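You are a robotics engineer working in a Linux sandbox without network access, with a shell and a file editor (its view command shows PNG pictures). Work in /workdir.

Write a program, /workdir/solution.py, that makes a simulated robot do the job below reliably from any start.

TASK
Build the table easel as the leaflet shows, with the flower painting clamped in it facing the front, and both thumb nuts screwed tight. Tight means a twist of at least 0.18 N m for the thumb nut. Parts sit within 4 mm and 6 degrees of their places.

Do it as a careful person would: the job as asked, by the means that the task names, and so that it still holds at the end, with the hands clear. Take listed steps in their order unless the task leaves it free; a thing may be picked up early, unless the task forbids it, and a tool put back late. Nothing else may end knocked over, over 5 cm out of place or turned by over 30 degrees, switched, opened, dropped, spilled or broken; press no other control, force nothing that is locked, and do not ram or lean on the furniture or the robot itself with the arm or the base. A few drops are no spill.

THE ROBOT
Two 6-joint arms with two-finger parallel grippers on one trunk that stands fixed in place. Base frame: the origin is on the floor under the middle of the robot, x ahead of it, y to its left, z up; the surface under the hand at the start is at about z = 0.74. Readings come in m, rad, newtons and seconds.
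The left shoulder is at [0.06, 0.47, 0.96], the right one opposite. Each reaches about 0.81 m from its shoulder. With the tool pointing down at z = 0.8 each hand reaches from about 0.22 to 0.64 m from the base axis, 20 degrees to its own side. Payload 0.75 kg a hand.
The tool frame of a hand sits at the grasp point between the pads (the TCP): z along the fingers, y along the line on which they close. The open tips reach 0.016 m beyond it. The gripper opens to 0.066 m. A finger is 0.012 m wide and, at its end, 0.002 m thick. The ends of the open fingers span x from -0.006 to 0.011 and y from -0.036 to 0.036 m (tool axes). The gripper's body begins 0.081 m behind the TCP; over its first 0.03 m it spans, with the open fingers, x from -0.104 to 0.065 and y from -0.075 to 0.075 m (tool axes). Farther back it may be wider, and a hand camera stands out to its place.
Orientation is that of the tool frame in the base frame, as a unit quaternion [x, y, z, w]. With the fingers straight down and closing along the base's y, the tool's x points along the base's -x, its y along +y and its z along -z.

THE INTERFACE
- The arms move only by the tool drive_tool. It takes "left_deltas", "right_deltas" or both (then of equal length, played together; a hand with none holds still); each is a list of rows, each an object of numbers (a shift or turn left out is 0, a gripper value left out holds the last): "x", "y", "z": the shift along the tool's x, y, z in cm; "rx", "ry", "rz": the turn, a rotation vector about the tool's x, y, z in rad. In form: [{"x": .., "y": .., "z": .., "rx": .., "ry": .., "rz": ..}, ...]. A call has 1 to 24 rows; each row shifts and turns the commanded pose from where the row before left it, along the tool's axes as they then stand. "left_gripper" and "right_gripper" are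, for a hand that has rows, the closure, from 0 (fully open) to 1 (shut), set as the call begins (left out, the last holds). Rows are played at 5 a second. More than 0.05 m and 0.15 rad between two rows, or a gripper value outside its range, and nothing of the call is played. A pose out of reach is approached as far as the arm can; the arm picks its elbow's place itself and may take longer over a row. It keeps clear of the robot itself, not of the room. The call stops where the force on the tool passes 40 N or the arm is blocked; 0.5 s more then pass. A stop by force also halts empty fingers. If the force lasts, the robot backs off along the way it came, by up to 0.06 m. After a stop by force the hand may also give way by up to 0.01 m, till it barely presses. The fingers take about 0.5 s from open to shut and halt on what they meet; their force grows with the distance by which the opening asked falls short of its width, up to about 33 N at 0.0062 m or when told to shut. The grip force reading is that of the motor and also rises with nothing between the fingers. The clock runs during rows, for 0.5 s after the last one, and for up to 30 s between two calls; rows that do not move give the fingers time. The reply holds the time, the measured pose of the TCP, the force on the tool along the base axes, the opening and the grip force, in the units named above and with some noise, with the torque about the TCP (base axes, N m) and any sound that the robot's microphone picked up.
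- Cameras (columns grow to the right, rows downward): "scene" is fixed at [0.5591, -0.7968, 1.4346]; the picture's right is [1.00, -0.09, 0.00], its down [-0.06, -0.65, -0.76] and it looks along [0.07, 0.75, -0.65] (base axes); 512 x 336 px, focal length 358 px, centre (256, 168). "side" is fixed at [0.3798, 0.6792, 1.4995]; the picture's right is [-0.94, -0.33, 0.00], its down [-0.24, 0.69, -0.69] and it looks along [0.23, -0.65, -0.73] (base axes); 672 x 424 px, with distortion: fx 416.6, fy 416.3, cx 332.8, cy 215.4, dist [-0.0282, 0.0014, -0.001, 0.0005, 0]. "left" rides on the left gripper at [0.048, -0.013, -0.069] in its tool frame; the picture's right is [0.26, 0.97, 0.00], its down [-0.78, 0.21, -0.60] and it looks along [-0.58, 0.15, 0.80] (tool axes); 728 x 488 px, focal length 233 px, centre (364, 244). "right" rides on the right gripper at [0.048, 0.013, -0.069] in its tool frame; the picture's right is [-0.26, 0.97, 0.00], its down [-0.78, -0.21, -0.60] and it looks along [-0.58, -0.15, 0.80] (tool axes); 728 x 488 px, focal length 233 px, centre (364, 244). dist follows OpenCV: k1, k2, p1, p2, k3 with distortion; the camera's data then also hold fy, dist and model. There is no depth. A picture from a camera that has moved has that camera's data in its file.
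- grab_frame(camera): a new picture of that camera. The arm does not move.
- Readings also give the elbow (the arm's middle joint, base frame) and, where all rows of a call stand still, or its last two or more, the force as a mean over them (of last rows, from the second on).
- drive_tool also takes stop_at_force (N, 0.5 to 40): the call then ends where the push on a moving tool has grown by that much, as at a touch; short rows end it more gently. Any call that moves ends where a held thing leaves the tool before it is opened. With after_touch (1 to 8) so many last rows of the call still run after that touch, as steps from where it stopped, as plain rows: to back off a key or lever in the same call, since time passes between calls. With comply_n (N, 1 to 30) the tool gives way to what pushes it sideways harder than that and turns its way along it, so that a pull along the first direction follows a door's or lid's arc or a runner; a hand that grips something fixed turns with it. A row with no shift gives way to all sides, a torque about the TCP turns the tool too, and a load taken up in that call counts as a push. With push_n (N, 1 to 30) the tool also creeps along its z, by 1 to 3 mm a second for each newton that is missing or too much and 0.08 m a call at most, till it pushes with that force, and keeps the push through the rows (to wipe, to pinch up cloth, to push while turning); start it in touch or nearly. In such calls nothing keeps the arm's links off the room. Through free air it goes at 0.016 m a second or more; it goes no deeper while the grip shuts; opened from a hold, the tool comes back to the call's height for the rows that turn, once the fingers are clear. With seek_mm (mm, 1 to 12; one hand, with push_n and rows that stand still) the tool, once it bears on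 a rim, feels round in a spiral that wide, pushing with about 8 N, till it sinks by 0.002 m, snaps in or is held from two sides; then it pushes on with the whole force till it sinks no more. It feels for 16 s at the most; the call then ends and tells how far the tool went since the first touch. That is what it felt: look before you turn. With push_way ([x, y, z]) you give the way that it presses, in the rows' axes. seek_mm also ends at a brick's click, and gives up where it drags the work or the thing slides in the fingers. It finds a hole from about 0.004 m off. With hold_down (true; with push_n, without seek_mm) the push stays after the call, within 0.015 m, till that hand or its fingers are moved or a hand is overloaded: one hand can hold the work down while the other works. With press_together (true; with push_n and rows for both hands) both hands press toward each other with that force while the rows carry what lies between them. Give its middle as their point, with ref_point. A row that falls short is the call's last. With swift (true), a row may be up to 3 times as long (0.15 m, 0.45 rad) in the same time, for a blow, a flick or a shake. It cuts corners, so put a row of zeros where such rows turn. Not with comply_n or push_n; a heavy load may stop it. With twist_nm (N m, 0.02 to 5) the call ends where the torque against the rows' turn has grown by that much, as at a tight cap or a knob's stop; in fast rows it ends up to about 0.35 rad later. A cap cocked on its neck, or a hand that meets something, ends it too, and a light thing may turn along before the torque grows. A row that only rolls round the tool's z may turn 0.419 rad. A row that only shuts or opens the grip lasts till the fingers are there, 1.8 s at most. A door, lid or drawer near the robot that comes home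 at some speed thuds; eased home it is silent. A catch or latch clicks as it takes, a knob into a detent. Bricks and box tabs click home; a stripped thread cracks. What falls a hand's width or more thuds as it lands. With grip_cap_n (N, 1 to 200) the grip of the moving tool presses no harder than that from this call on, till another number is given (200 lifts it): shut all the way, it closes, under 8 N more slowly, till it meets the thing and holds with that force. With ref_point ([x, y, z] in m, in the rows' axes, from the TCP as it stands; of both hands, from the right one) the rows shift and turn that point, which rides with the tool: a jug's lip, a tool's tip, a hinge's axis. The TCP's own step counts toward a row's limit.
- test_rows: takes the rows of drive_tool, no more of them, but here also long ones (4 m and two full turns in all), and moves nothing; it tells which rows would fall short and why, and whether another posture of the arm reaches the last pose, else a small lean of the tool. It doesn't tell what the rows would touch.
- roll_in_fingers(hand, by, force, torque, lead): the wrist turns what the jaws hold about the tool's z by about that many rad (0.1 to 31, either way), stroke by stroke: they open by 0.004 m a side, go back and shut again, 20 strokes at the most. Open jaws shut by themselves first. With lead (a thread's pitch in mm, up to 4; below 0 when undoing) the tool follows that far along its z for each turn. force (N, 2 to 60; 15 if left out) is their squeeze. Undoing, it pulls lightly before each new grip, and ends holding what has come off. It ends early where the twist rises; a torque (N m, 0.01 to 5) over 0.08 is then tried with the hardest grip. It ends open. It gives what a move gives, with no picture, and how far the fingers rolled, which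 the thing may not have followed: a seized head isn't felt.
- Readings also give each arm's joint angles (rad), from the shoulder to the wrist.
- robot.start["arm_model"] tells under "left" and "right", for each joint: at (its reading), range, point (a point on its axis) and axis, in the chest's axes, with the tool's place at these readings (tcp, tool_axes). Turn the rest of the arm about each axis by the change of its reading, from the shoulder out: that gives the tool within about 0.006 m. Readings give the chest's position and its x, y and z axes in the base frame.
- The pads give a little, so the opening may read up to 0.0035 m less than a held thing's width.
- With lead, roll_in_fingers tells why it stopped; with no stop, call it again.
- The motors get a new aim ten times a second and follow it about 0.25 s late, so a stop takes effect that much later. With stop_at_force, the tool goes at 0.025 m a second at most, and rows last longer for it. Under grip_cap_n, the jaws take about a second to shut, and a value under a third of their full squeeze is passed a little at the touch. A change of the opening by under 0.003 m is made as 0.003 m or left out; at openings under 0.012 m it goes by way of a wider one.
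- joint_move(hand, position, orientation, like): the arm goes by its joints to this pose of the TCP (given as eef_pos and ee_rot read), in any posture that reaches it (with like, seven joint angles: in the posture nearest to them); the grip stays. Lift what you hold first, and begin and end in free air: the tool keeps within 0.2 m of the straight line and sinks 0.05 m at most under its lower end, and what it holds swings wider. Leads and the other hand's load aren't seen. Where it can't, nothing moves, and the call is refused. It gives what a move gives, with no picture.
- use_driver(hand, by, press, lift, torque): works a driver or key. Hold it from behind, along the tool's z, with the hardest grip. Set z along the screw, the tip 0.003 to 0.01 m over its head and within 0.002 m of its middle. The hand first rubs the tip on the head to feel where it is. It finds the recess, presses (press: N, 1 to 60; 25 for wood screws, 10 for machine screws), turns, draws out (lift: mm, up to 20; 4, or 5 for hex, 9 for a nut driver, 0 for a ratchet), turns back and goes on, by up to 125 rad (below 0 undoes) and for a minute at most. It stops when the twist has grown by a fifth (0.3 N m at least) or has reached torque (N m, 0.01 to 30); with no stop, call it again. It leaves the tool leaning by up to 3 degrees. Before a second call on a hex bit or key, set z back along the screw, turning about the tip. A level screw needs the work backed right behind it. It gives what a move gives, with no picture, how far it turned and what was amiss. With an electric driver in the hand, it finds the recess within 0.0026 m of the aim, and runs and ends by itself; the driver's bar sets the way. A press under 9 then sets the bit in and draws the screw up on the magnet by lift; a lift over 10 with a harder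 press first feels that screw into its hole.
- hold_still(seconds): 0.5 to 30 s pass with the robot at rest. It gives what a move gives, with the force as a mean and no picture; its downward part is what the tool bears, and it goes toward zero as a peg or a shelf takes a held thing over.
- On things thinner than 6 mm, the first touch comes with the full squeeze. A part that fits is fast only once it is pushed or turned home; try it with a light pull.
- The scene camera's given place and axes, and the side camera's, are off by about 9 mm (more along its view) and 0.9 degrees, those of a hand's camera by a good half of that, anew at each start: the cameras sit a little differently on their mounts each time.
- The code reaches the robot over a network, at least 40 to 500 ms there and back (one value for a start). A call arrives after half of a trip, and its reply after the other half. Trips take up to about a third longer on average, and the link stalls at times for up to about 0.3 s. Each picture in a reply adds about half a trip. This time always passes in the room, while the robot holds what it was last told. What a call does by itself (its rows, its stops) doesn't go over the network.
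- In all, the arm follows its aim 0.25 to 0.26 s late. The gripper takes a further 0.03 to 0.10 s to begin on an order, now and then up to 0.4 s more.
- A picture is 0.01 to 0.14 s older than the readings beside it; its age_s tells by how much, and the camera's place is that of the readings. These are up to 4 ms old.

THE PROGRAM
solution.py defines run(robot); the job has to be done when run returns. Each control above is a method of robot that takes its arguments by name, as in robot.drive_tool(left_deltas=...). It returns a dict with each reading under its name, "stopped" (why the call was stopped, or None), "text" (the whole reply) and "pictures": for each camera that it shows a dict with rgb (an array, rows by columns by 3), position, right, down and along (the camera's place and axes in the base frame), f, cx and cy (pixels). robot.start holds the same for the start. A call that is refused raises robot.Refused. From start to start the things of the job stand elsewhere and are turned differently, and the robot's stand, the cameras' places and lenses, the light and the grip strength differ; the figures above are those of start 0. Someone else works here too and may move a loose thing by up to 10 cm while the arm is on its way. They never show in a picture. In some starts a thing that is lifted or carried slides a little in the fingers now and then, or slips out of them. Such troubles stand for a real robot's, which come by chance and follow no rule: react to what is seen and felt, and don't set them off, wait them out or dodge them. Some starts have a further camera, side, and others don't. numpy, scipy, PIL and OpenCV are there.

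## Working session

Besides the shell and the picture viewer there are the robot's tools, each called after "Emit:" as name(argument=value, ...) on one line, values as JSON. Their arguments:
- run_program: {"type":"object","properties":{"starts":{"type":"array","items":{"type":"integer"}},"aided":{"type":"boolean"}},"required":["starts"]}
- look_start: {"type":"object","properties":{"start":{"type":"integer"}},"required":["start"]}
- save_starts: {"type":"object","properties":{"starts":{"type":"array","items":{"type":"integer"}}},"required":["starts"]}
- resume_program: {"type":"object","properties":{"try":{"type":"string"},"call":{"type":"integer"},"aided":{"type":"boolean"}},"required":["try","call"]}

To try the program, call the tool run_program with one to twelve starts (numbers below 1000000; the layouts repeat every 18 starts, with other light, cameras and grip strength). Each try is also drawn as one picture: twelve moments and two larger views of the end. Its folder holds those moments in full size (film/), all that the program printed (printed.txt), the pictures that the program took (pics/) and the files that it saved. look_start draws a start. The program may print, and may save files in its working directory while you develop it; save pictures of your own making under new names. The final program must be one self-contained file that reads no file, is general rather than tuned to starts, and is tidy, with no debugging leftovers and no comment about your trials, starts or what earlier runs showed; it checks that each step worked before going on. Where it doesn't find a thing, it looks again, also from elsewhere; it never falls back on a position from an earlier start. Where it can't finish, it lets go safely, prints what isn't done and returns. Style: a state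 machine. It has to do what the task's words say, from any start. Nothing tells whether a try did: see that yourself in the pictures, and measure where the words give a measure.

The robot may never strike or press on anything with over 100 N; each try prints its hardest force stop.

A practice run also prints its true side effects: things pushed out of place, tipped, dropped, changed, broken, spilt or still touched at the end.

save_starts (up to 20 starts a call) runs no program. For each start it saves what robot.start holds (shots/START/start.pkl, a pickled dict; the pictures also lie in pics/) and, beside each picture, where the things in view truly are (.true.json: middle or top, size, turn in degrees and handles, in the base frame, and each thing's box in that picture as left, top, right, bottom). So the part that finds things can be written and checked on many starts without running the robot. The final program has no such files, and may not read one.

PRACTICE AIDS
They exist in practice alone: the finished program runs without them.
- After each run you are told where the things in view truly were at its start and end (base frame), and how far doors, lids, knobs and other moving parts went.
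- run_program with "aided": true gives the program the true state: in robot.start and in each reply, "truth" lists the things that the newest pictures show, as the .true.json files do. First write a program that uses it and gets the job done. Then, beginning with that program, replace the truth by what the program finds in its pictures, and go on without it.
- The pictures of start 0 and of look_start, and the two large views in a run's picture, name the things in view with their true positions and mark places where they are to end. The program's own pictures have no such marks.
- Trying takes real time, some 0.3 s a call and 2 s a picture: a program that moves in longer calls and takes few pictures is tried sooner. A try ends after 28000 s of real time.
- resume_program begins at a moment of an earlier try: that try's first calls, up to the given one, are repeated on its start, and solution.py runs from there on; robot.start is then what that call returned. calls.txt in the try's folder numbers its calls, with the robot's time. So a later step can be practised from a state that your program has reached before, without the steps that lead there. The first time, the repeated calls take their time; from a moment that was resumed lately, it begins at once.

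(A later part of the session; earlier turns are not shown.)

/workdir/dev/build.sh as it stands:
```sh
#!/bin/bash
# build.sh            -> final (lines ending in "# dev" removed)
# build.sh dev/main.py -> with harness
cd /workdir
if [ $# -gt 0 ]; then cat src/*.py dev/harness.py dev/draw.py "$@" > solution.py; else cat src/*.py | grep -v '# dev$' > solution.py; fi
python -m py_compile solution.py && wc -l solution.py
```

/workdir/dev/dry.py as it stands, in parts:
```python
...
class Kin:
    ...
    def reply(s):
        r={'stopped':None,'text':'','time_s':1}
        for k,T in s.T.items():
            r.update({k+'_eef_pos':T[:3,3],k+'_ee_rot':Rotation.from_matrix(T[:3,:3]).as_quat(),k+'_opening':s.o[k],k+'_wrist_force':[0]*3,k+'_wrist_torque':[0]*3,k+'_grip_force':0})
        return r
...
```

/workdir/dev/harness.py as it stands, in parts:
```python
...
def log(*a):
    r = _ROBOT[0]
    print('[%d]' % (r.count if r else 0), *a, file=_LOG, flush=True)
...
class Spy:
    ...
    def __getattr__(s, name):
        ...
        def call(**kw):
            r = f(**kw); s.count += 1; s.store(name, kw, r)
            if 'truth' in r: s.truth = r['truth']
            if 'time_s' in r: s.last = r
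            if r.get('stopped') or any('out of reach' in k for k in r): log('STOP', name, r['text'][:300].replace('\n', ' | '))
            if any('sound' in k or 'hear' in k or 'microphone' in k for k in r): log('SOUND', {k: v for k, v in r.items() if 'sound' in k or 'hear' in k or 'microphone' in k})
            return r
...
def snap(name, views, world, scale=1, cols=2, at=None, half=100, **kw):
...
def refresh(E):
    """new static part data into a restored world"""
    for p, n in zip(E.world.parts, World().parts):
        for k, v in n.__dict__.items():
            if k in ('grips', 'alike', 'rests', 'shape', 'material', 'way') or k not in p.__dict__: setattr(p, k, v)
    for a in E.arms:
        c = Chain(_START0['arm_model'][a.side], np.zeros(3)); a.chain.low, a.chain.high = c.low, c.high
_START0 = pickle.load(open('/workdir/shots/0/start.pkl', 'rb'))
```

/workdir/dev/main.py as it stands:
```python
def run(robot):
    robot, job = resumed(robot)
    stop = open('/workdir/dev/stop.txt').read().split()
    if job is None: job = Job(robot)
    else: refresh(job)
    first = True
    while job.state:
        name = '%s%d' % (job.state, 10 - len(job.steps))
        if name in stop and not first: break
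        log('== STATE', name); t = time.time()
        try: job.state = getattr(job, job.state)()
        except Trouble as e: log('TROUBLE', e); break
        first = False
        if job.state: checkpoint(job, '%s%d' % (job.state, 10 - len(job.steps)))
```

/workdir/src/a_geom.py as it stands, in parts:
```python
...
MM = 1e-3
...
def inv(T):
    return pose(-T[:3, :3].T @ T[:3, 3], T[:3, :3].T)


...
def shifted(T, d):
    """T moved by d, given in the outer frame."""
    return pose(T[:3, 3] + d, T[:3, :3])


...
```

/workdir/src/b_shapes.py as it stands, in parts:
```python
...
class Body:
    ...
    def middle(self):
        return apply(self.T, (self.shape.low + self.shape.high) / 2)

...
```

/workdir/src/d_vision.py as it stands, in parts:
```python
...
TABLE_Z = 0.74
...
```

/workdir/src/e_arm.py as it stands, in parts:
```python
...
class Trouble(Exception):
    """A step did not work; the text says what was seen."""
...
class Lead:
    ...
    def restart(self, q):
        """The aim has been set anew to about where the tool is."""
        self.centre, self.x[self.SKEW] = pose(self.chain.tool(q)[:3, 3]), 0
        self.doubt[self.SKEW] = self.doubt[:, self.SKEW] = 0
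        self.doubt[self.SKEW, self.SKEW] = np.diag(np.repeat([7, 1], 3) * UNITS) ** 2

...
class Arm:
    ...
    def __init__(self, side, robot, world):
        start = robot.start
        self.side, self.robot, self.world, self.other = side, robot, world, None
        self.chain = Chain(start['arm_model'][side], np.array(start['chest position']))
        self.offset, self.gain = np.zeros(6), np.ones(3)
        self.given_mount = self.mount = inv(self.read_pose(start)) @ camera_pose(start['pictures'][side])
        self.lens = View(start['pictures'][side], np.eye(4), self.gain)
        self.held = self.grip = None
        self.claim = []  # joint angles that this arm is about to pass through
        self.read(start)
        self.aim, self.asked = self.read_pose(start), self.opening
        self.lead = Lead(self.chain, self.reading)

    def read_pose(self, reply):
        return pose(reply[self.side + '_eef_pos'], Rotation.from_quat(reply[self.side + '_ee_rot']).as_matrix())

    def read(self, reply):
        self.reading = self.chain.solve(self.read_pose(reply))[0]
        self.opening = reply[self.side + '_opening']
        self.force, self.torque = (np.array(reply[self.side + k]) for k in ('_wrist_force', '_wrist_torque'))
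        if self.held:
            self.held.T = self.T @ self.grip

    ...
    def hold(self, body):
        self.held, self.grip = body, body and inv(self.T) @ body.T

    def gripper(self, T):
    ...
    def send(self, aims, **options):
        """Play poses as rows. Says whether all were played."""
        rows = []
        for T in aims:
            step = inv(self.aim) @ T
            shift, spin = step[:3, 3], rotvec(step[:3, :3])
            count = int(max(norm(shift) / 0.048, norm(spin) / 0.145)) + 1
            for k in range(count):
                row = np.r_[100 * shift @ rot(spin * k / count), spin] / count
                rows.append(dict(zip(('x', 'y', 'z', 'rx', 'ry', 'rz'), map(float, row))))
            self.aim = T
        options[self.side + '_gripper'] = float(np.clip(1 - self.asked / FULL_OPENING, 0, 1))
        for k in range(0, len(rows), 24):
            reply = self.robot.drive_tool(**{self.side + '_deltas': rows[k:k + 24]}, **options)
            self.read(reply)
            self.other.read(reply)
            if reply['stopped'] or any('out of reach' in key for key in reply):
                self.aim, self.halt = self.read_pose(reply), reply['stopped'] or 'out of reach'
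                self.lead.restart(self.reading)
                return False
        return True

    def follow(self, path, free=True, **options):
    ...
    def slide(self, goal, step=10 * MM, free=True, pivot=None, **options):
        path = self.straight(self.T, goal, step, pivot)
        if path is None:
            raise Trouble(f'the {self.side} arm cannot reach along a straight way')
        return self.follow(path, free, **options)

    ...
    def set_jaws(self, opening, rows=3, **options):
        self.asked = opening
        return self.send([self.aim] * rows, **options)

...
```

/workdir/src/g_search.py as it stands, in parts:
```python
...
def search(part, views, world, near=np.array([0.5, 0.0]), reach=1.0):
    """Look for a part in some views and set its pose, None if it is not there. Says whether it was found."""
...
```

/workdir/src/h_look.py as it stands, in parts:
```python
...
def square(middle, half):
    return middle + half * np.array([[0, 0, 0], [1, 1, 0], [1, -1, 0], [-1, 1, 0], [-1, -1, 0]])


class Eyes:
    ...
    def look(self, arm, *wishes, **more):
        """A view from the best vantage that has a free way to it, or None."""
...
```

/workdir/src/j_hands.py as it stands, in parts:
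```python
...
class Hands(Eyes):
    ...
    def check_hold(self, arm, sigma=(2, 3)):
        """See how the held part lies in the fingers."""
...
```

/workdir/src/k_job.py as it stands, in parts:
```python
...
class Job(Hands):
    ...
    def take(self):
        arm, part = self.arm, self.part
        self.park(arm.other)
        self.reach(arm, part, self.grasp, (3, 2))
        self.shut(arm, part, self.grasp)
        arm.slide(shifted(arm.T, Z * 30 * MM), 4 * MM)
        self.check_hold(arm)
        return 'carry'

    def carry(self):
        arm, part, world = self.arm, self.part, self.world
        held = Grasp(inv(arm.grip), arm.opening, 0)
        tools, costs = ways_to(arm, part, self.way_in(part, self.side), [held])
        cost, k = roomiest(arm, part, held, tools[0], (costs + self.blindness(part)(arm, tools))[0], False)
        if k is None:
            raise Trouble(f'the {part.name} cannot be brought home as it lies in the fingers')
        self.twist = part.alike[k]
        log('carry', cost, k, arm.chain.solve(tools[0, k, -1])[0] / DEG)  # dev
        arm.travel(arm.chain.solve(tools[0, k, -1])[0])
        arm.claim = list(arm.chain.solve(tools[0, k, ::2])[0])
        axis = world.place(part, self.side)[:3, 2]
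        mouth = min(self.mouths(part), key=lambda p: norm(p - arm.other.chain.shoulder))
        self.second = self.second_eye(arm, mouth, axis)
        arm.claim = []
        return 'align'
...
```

View /workdir/v/a.png

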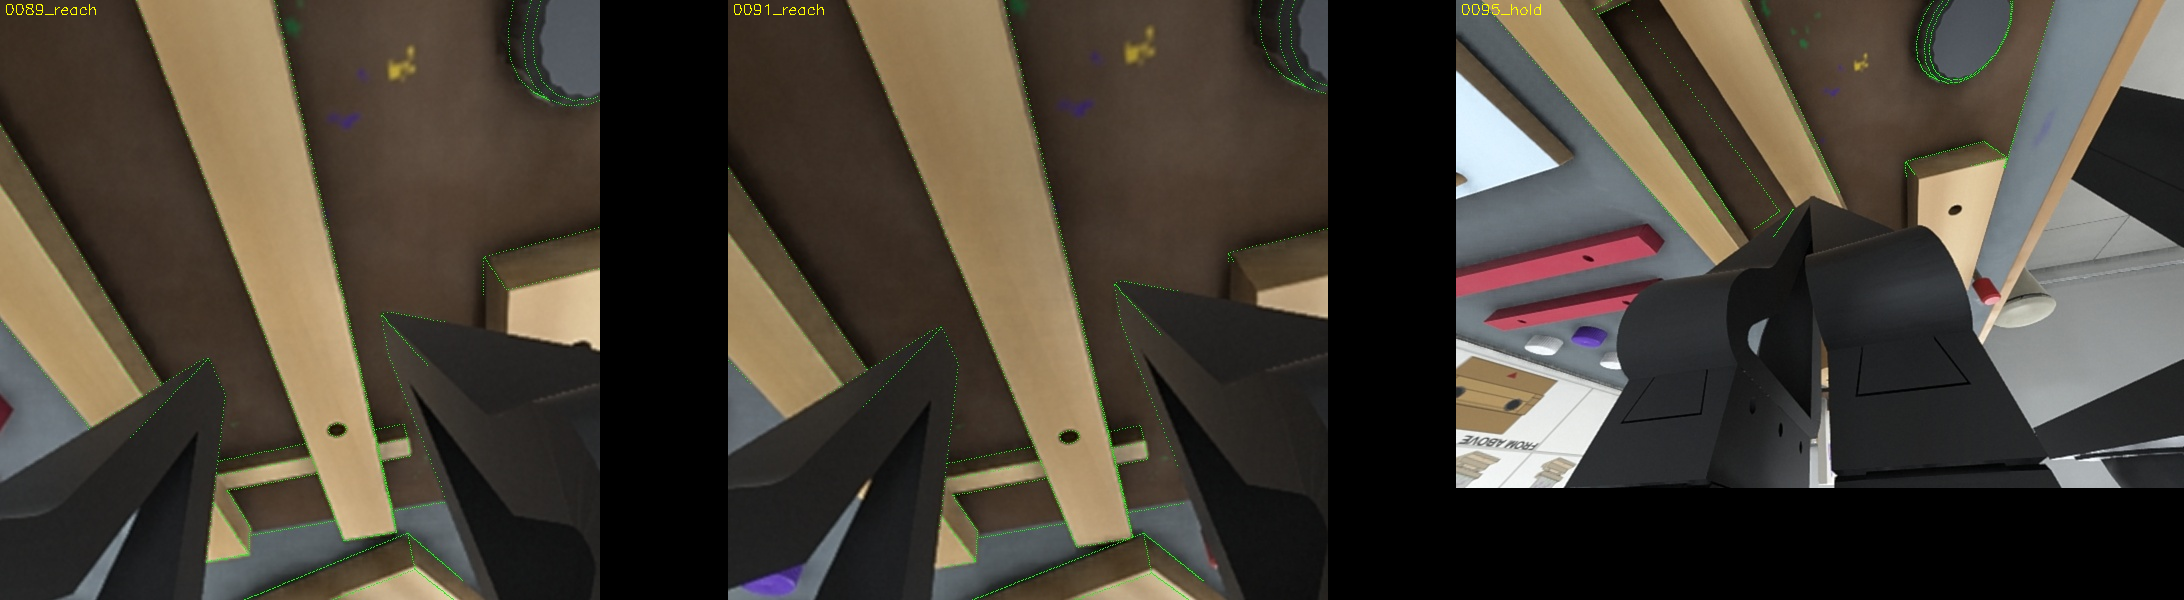

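```bash
cd /workdir && python - <<'EOF'
s=open('src/k_job.py').read()
s=s.replace('''        arm.slide(shifted(arm.T, Z * 30 * MM), 4 * MM)
        self.check_hold(arm)
        return 'carry'
''','''        arm.slide(shifted(arm.T, Z * 30 * MM), 4 * MM)
        self.check_hold(arm)
        return 'carry'

    def recover(self):
        arm, part = self.arm, self.part
        arm.hold(None)
        arm.set_jaws(40 * MM)
        near, part.T = part.middle() * [1, 1, 0] + Z * TABLE_Z, None
        side = np.sign(arm.chain.shoulder[1])
        views = [self.look(arm, square(near, 0.1), 0.25, toward, 0.2, floor=TABLE_Z + 0.14)
                 for toward in ([-0.35, 0.45 * side, 1], [-0.35, -0.35 * side, 1])]
        views = [v for v in views if v]
        found = search(part, views, self.world, near, 0.15)
        snap('refound', views, self.world)  # dev
        if not found:
            raise Trouble(f'the {part.name} is lost')
        return 'choose'
''')
open('src/k_job.py','w').write(s)
s=open('src/e_arm.py').read()
s=s.replace('''            if reply['stopped'] or any('out of reach' in key for key in reply):
                self.aim, self.halt = self.read_pose(reply), reply['stopped'] or 'out of reach'
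                self.lead.restart(self.reading)
                return False
        return True
''','''            self.halt = reply['stopped'] or next((key for key in reply if 'out of reach' in key), None)
            if self.halt:
                self.aim = self.read_pose(reply)
                self.lead.restart(self.reading)
            if self.held and self.opening < self.span - 5 * MM:
                raise Trouble(f'the {self.held.name} has left the fingers')
            if self.halt:
                return False
        return True
''')
s=s.replace('''        self.held, self.grip = body, body and inv(self.T) @ body.T
''','''        self.span = self.span if body is self.held else self.opening
        self.held, self.grip = body, body and inv(self.T) @ body.T
''').replace("        self.held = self.grip = None\n","        self.held = self.grip = self.span = None\n",1)
open('src/e_arm.py','w').write(s)
s=open('dev/main.py').read()
s=s.replace("except Trouble as e: log('TROUBLE', e); break","""except Trouble as e:
            log('TROUBLE', e); troubles += 1
            if troubles > int(stop[0]): break
            job.state = 'recover'""").replace("first = True","first = True; troubles = 0")
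open('dev/main.py','w').write(s)
s=open('dev/harness.py').read()
s=s.replace("log('STOP', name, r['text'][:300].replace('\\n', ' | '))","log('STOP', name, r.get('stopped') or [k for k in r if 'out of reach' in k])")
s=s.replace("    for a in E.arms:\n","    for a in E.arms:\n        a.__dict__.setdefault('span', a.opening)\n")
open('dev/harness.py','w').write(s)
EOF
cat > dev/last.sh <<'EOF'
cd /workdir; d=$(ls -d runs/${1}* | tail -1); echo $d; grep -v "${2:-XXXX}" $d/log.txt | cut -c1-190 | sed 's/  */ /g'; ls $d | cut -d@ -f1 | grep cp_ | tr '\n' ' '
EOF
chmod +x dev/last.sh; echo "2 choose1" > dev/stop.txt; dev/build.sh dev/main.py
```

```text
1683 solution.py
```

Emit:
resume_program(try="021_start0", call=85)

```text
start 0: the program ran to its end; ended at 449 s after 109 calls; force stops 0; side effects: none; picture: runs/022_start0/film.png
truly, at the start (base frame, m): easel upright middle [0.557, -0.282, 0.763], turned -180.0 degrees; stop pin middle [0.454, -0.152, 0.765], turned 72.0 degrees; easel upright middle [0.621, -0.281, 0.763], turned -180.0 degrees; stop pin middle [0.51, -0.133, 0.757], turned 164.0 degrees; easel ledge middle [0.478, 0.291, 0.761], turned -93.0 degrees; flower painting middle [0.674, 0.28, 0.808], turned -93.0 degrees; canvas clamp middle [0.559, 0.286, 0.757], turned -93.0 degrees; head rail middle [0.625, 0.283, 0.755], turned -93.0 degrees; thumb nut middle [0.487, -0.307, 0.756], turned 90.0 degrees; thumb nut middle [0.507, -0.417, 0.756], turned 84.0 degrees; upright board middle [0.549, -0.281, 0.754], turned -90.0 degrees; easel base middle [0.594, -0.005, 0.765], turned -90.0 degrees
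truly, at the end (base frame, m): easel upright middle [0.518, -0.285, 0.759], turned -2.0 degrees; stop pin middle [0.454, -0.152, 0.765], turned 72.0 degrees; easel upright middle [0.542, 0.067, 0.875], turned -66.0 degrees; stop pin middle [0.51, -0.133, 0.757], turned 164.0 degrees; easel ledge middle [0.478, 0.291, 0.761], turned -93.0 degrees; flower painting middle [0.674, 0.28, 0.808], turned -93.0 degrees; canvas clamp middle [0.559, 0.286, 0.757], turned -93.0 degrees; head rail middle [0.625, 0.283, 0.755], turned -93.0 degrees; thumb nut middle [0.487, -0.307, 0.756], turned 91.0 degrees; thumb nut middle [0.485, -0.431, 0.754], turned 87.0 degrees; upright board middle [0.549, -0.281, 0.754], turned -89.0 degrees; rail board middle [0.57, 0.286, 0.754], turned -93.0 degrees
```

```bash
/workdir/dev/last.sh
```

```text
runs/022_start0
[85] resumed /workdir/runs/021_start0/cp_0085_take0@2768_3830_3840_10409_3782_-3936_10430.pkl 5
[85] == STATE take0
[89] reach upright 0.98 [-0.74 -1.54 1.95] [-0.27 -0.4 0.5 -0.33 0.79 -0.17]
[91] reach upright 0.97 [-0.22 -0.32 -0.09] [ 0.26 0.42 -0.15 -0.07 -0.71 -0.2 ]
[92] at grasp [ 0.5 -0.41 0.31 0.17 -0.04 -0.13]
[93] shut 20.799999999999997 33.2
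[95] hold 0.91 200 [-1.8 0.5 1.4 1.8 -0.2 -0.3]
[96] == STATE carry0
[96] carry 6.189866701246379e-05 0 [ 58.3 54.38 64.28 -115.21 39.87 -53.39]
[97] STOP drive_tool stopped in row 4 (right hand): the held thing left the tool; the commanded pose is now the measured one
[97] TROUBLE the upright has left the fingers
[97] == STATE recover0
[102] == STATE choose0
[102] plan upright right 0.5 [ 0. 0. 130.] [ 0.03 -0.92 -0.39 -1. -0.02 -0.02 0.01 0.39 -0.92]
[102] == STATE take0
[105] reach upright 0.98 [-1.02 -1.53 0.98] [-2.89 -0.89 -3.14 -0.46 0.26 -0. ]
[107] reach upright 0.95 [-0.27 -0.87 1. ] [ 0.05 0.41 1.85 -0.07 -2.23 -0.04]
[110] at grasp [-0.27 -0.26 -0.55 0.07 -0.23 -0.34]
[111] shut 21.1 33.1
[113] hold 0.96 193 [ 0.7 -0.2 0.2 1.8 -0.3 -0.6]
[114] == STATE carry0
[114] carry 0.0380451193821902 1 [ 57.62 49.9 58.43 -77.45 33.26 -90.29]
[121] == STATE align0
[123] see [ 1.9 -2.06 42.73 -0.45 -0.13 -3.1 ] [('base', np.float64(0.89), 264), ('upri', np.float64(0.53), 345)] 21.1
[132] see [-0.59 -1.52 35.82 0.04 0.09 -0.12] [('base', np.float64(0.91), 256), ('upri', np.float64(0.6), 338)] 20.8
[142] see [ 0.13 -3.33 32.89 -0.38 -0.2 -0.28] [('base', np.float64(0.91), 261), ('upri', np.float64(0.6), 335)] 20.8
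[151] see [-0.4 -1.68 32.02 -0.06 -0.18 0. ] [('base', np.float64(0.92), 256), ('upri', np.float64(0.6), 339)] 20.8
[161] see [-0.5 -0.63 31.65 -0.17 -0.44 0.79] [('base', np.float64(0.91), 255), ('upri', np.float64(0.6), 338)] 20.8
[162] == STATE insert0
[163] in [ 0.01 -0.11 29.39 -0.11 -0.13 -0.07] [-1.1 -4. -1.6]
[164] in [-0.09 0.88 28.55 -0.03 0.11 0.09] [-0.9 -2. -0.2]
[165] in [ 0.63 0.83 28.19 -0.15 -0.18 0.2 ] [-0.5 -0.1 0.2]
[166] in [ 0.7 0.53 25.77 0.05 -0.15 -0.09] [-0.4 0.5 0.2]
[168] see [ 0.01 -0.76 25.55 -0.04 -0.37 -0.02] [('base', np.float64(0.95), 256), ('upri', np.float64(0.6), 337)] 20.8
[169] in [ 0.32 0.83 24.04 -0.08 0.01 0.06] [-1.7 -2.3 0.8]
[170] in [-0.66 0.17 20.96 -0.19 0.15 0.27] [-0.1 -0.8 0.1]
[171] in [ 1.2 0.72 19.44 0.15 -0.27 -0.14] [-0.7 -0.1 0.7]
[172] in [-0.37 0.82 16.52 0.2 0.15 0.1 ] [-3. -1.8 0.2]
[174] see [ 0.19 -0.68 16.42 0.09 -0.37 0.52] [('base', np.float64(0.91), 257), ('upri', np.float64(0.63), 338)] 20.8
[175] in [ 0.62 0.61 14.34 0.04 -0.06 0.07] [-3. -4. 0.1]
[177] see [ 0.04 -0.55 14.11 -0.07 -0.32 0.14] [('base', np.float64(0.92), 257), ('upri', np.float64(0.61), 339)] 20.8
[178] in [ 0.97 1.11 11.47 -0.16 -0.28 0.08] [-0.6 -0.5 0.1]
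[179] in [ 1.37 1.41 10.15 0.47 -0.23 -0.21] [-1. -1.7 0. ]
[180] in [0.61 1.01 8.06 0.17 0.08 0.11] [ 0. -1.8 0. ]
[181] in [ 0.34 1.05 4.18 0. 0.02 -0.28] [ 1.4 1.1 -0.3]
[182] in [ 0.85 1.68 1.86 0.03 -0.13 0.05] [-0.4 1. -0.2]
[183] in [ 0.74 1.43 -0.38 0.35 -0.03 -0.17] [-1.3 -3. 1.7]
[185] see [ 0.06 -0.61 -0.5 0.18 -0.23 -0.04] [('base', np.float64(0.93), 259), ('upri', np.float64(0.64), 336)] 20.8
[186] == STATE release0
[190] released 0.636604774535809 [-0.68 -0.77 -0.75 0.1 0.37 0.59]
cp_0096_carry0 cp_0097_recover0 cp_0102_choose0 cp_0102_take0 cp_0114_carry0 cp_0121_align0 cp_0162_insert0 cp_0186_release0 cp_0194_choose1 
```

```bash
cd /workdir && wc -l src/*.py dev/*.py && cat dev/build.sh dev/main.py dev/harness.py dev/stop.txt dev/last.sh
```

```text
    74 src/a_geom.py
   100 src/b_shapes.py
    68 src/c_kin.py
   187 src/d_vision.py
   307 src/e_arm.py
   123 src/f_parts.py
   211 src/g_search.py
   124 src/h_look.py
   103 src/i_plan.py
    71 src/j_hands.py
   194 src/k_job.py
    60 dev/ba.py
    42 dev/base0.py
    17 dev/draw.py
    25 dev/dry.py
    30 dev/e1.py
    30 dev/e2.py
    16 dev/e3.py
    87 dev/harness.py
    18 dev/ideal.py
    25 dev/kin.py
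    17 dev/main.py
    19 dev/models.py
    40 dev/off.py
    13 dev/plot.py
     6 dev/rd.py
    24 dev/s1.py
     5 dev/s2.py
    11 dev/s3.py
    16 dev/s4.py
    10 dev/s5.py
    27 dev/s6.py
    14 dev/s7.py
    15 dev/sheet.py
     6 dev/show.py
    10 dev/t1.py
    15 dev/t10.py
    24 dev/t11.py
    50 dev/t12.py
     8 dev/t13.py
    15 dev/t14.py
     3 dev/t15.py
    51 dev/t2.py
    25 dev/t3.py
    25 dev/t4.py
    25 dev/t5.py
    12 dev/t6.py
    10 dev/t7.py
    17 dev/t8.py
     3 dev/t9.py
     9 dev/tools.py
    14 dev/x1.py
    48 dev/x2.py
    14 dev/x3.py
    18 dev/x4.py
  2531 total
#!/bin/bash
# build.sh            -> final (lines ending in "# dev" removed)
# build.sh dev/main.py -> with harness
cd /workdir
if [ $# -gt 0 ]; then cat src/*.py dev/harness.py dev/draw.py "$@" > solution.py; else cat src/*.py | grep -v '# dev$' > solution.py; fi
python -m py_compile solution.py && wc -l solution.py
def run(robot):
    robot, job = resumed(robot)
    stop = open('/workdir/dev/stop.txt').read().split()
    if job is None: job = Job(robot)
    else: refresh(job)
    first = True; troubles = 0
    while job.state:
        name = '%s%d' % (job.state, 10 - len(job.steps))
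        if name in stop and not first: break
        log('== STATE', name); t = time.time()
        try: job.state = getattr(job, job.state)()
        except Trouble as e:
            log('TROUBLE', e); troubles += 1
            if troubles > int(stop[0]): break
            job.state = 'recover'
        first = False
        if job.state: checkpoint(job, '%s%d' % (job.state, 10 - len(job.steps)))


# ================================================================ DEV HARNESS (not part of the final program)
import pickle, time, os, sys, traceback, io
np.set_printoptions(precision=2, suppress=True, linewidth=170)
_LOG = open('log.txt', 'a') if not globals().get('OFFLINE') else sys.stdout
_ROBOT = [None]
def log(*a):
    r = _ROBOT[0]
    print('[%d]' % (r.count if r else 0), *a, file=_LOG, flush=True)
def mm(T): return np.r_[T[:3, 3] * 1000, rotvec(T[:3, :3]) / DEG].round(1)
class Spy:
    def __init__(s, robot, count=0):
        s.robot, s.start, s.Refused, s.count, s.last = robot, robot.start, robot.Refused, count, robot.start
        s.out = open('replies.pkl', 'wb') if not globals().get('OFFLINE') else None
        s.store('start', {}, robot.start); _ROBOT[0] = s; s.truth = robot.start.get('truth')
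    def store(s, name, kw, r):
        s.key = _key(r)
        if s.out is None: return
        r = dict(r)
        if r.get('pictures'):
            r['pictures'] = {c: dict(p, rgb=cv2.imencode('.png', p['rgb'], [cv2.IMWRITE_PNG_COMPRESSION, 1])[1]) for c, p in r['pictures'].items()}
        pickle.dump((s.count, name, kw, r), s.out); s.out.flush()
    def __getattr__(s, name):
        f = getattr(s.robot, name)
        def call(**kw):
            r = f(**kw); s.count += 1; s.store(name, kw, r)
            if 'truth' in r: s.truth = r['truth']
            if 'time_s' in r: s.last = r
            if r.get('stopped') or any('out of reach' in k for k in r): log('STOP', name, r.get('stopped') or [k for k in r if 'out of reach' in k])
            if any('sound' in k or 'hear' in k or 'microphone' in k for k in r): log('SOUND', {k: v for k, v in r.items() if 'sound' in k or 'hear' in k or 'microphone' in k})
            return r
        return call
_SHAPES = {k: v for k, v in list(globals().items()) if isinstance(v, Shape)}
class _P(pickle.Pickler):
    def persistent_id(s, o):
        if isinstance(o, Spy): return ('robot',)
        if isinstance(o, Shape):
            for k, v in _SHAPES.items():
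                if v is o: return ('shape', k)
            for k, v in FINGERS.items():
                if v is o: return ('finger', k)
        if isinstance(o, type) and globals().get(o.__name__) is o and o.__module__ == Body.__module__: return ('class', o.__name__)
class _U(pickle.Unpickler):
    def persistent_load(s, k):
        return _ROBOT[0] if k[0] == 'robot' else FINGERS[k[1]] if k[0] == 'finger' else globals()[k[1]]
def _key(r):
    return 'left_eef_pos' in r and '_'.join('%d' % round(1e4 * v) for v in [r['time_s'] / 1000, *r['left_eef_pos'], *r['right_eef_pos']])
def checkpoint(obj, name):
    if globals().get('OFFLINE'): return
    if not _ROBOT[0].key: _ROBOT[0].hold_still(seconds=0.5)
    with open('cp_%04d_%s@%s.pkl' % (_ROBOT[0].count, name, _ROBOT[0].key), 'wb') as f: _P(f).dump(obj)
def resumed(robot):
    """(spy, state or None)"""
    import glob
    if robot.start.get('time_s') == 0: return Spy(robot), None
    vec = lambda k: np.array(k.split('_'), float) * [3, 1, 1, 1, 1, 1, 1]
    found = glob.glob('/workdir/runs/*/cp_*@*.pkl')
    d = {f: round(norm(vec(f.split('@')[1][:-4]) - vec(_key(robot.start)))) for f in found}
    f = min(found, key=lambda f: (d[f], os.path.dirname(f), -os.path.getmtime(f)))
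    assert d[f] < 40, ('no checkpoint for this moment', f, d[f])
    spy = Spy(robot, int(os.path.basename(f)[3:7])); log('resumed', f, d[f])
    return spy, restore(f)
def snap(name, views, world, scale=1, cols=2, at=None, half=100, **kw):
    ims = []
    for v in views:
        crop = None
        if at is not None:
            c = np.clip(v.project(at[:3])[0], half, v.size - half); crop = (c[0] - half, c[1] - half, c[0] + half, c[1] + half)
        ims.append(draw(v, world.known(), scale, crop=crop, **kw))
    h = min(i.shape[0] for i in ims)
    cv2.imwrite('%04d_%s.jpg' % (_ROBOT[0].count, name), np.hstack([i[:h] for i in ims]))
def restore(path):
    with open(path, 'rb') as f: return _U(f).load()
_view = Arm.view
def _numbered(s):
    v = _view(s); v.n = _ROBOT[0].count; return v
Arm.view = _numbered
def refresh(E):
    """new static part data into a restored world"""
    for p, n in zip(E.world.parts, World().parts):
        for k, v in n.__dict__.items():
            if k in ('grips', 'alike', 'rests', 'shape', 'material', 'way') or k not in p.__dict__: setattr(p, k, v)
    for a in E.arms:
        a.__dict__.setdefault('span', a.opening)
        c = Chain(_START0['arm_model'][a.side], np.zeros(3)); a.chain.low, a.chain.high = c.low, c.high
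_START0 = pickle.load(open('/workdir/shots/0/start.pkl', 'rb'))
2 choose1
cd /workdir; d=$(ls -d runs/${1}* | tail -1); echo $d; grep -v "${2:-XXXX}" $d/log.txt | cut -c1-190 | sed 's/  */ /g'; ls $d | cut -d@ -f1 | grep cp_ | tr '\n' ' '
```

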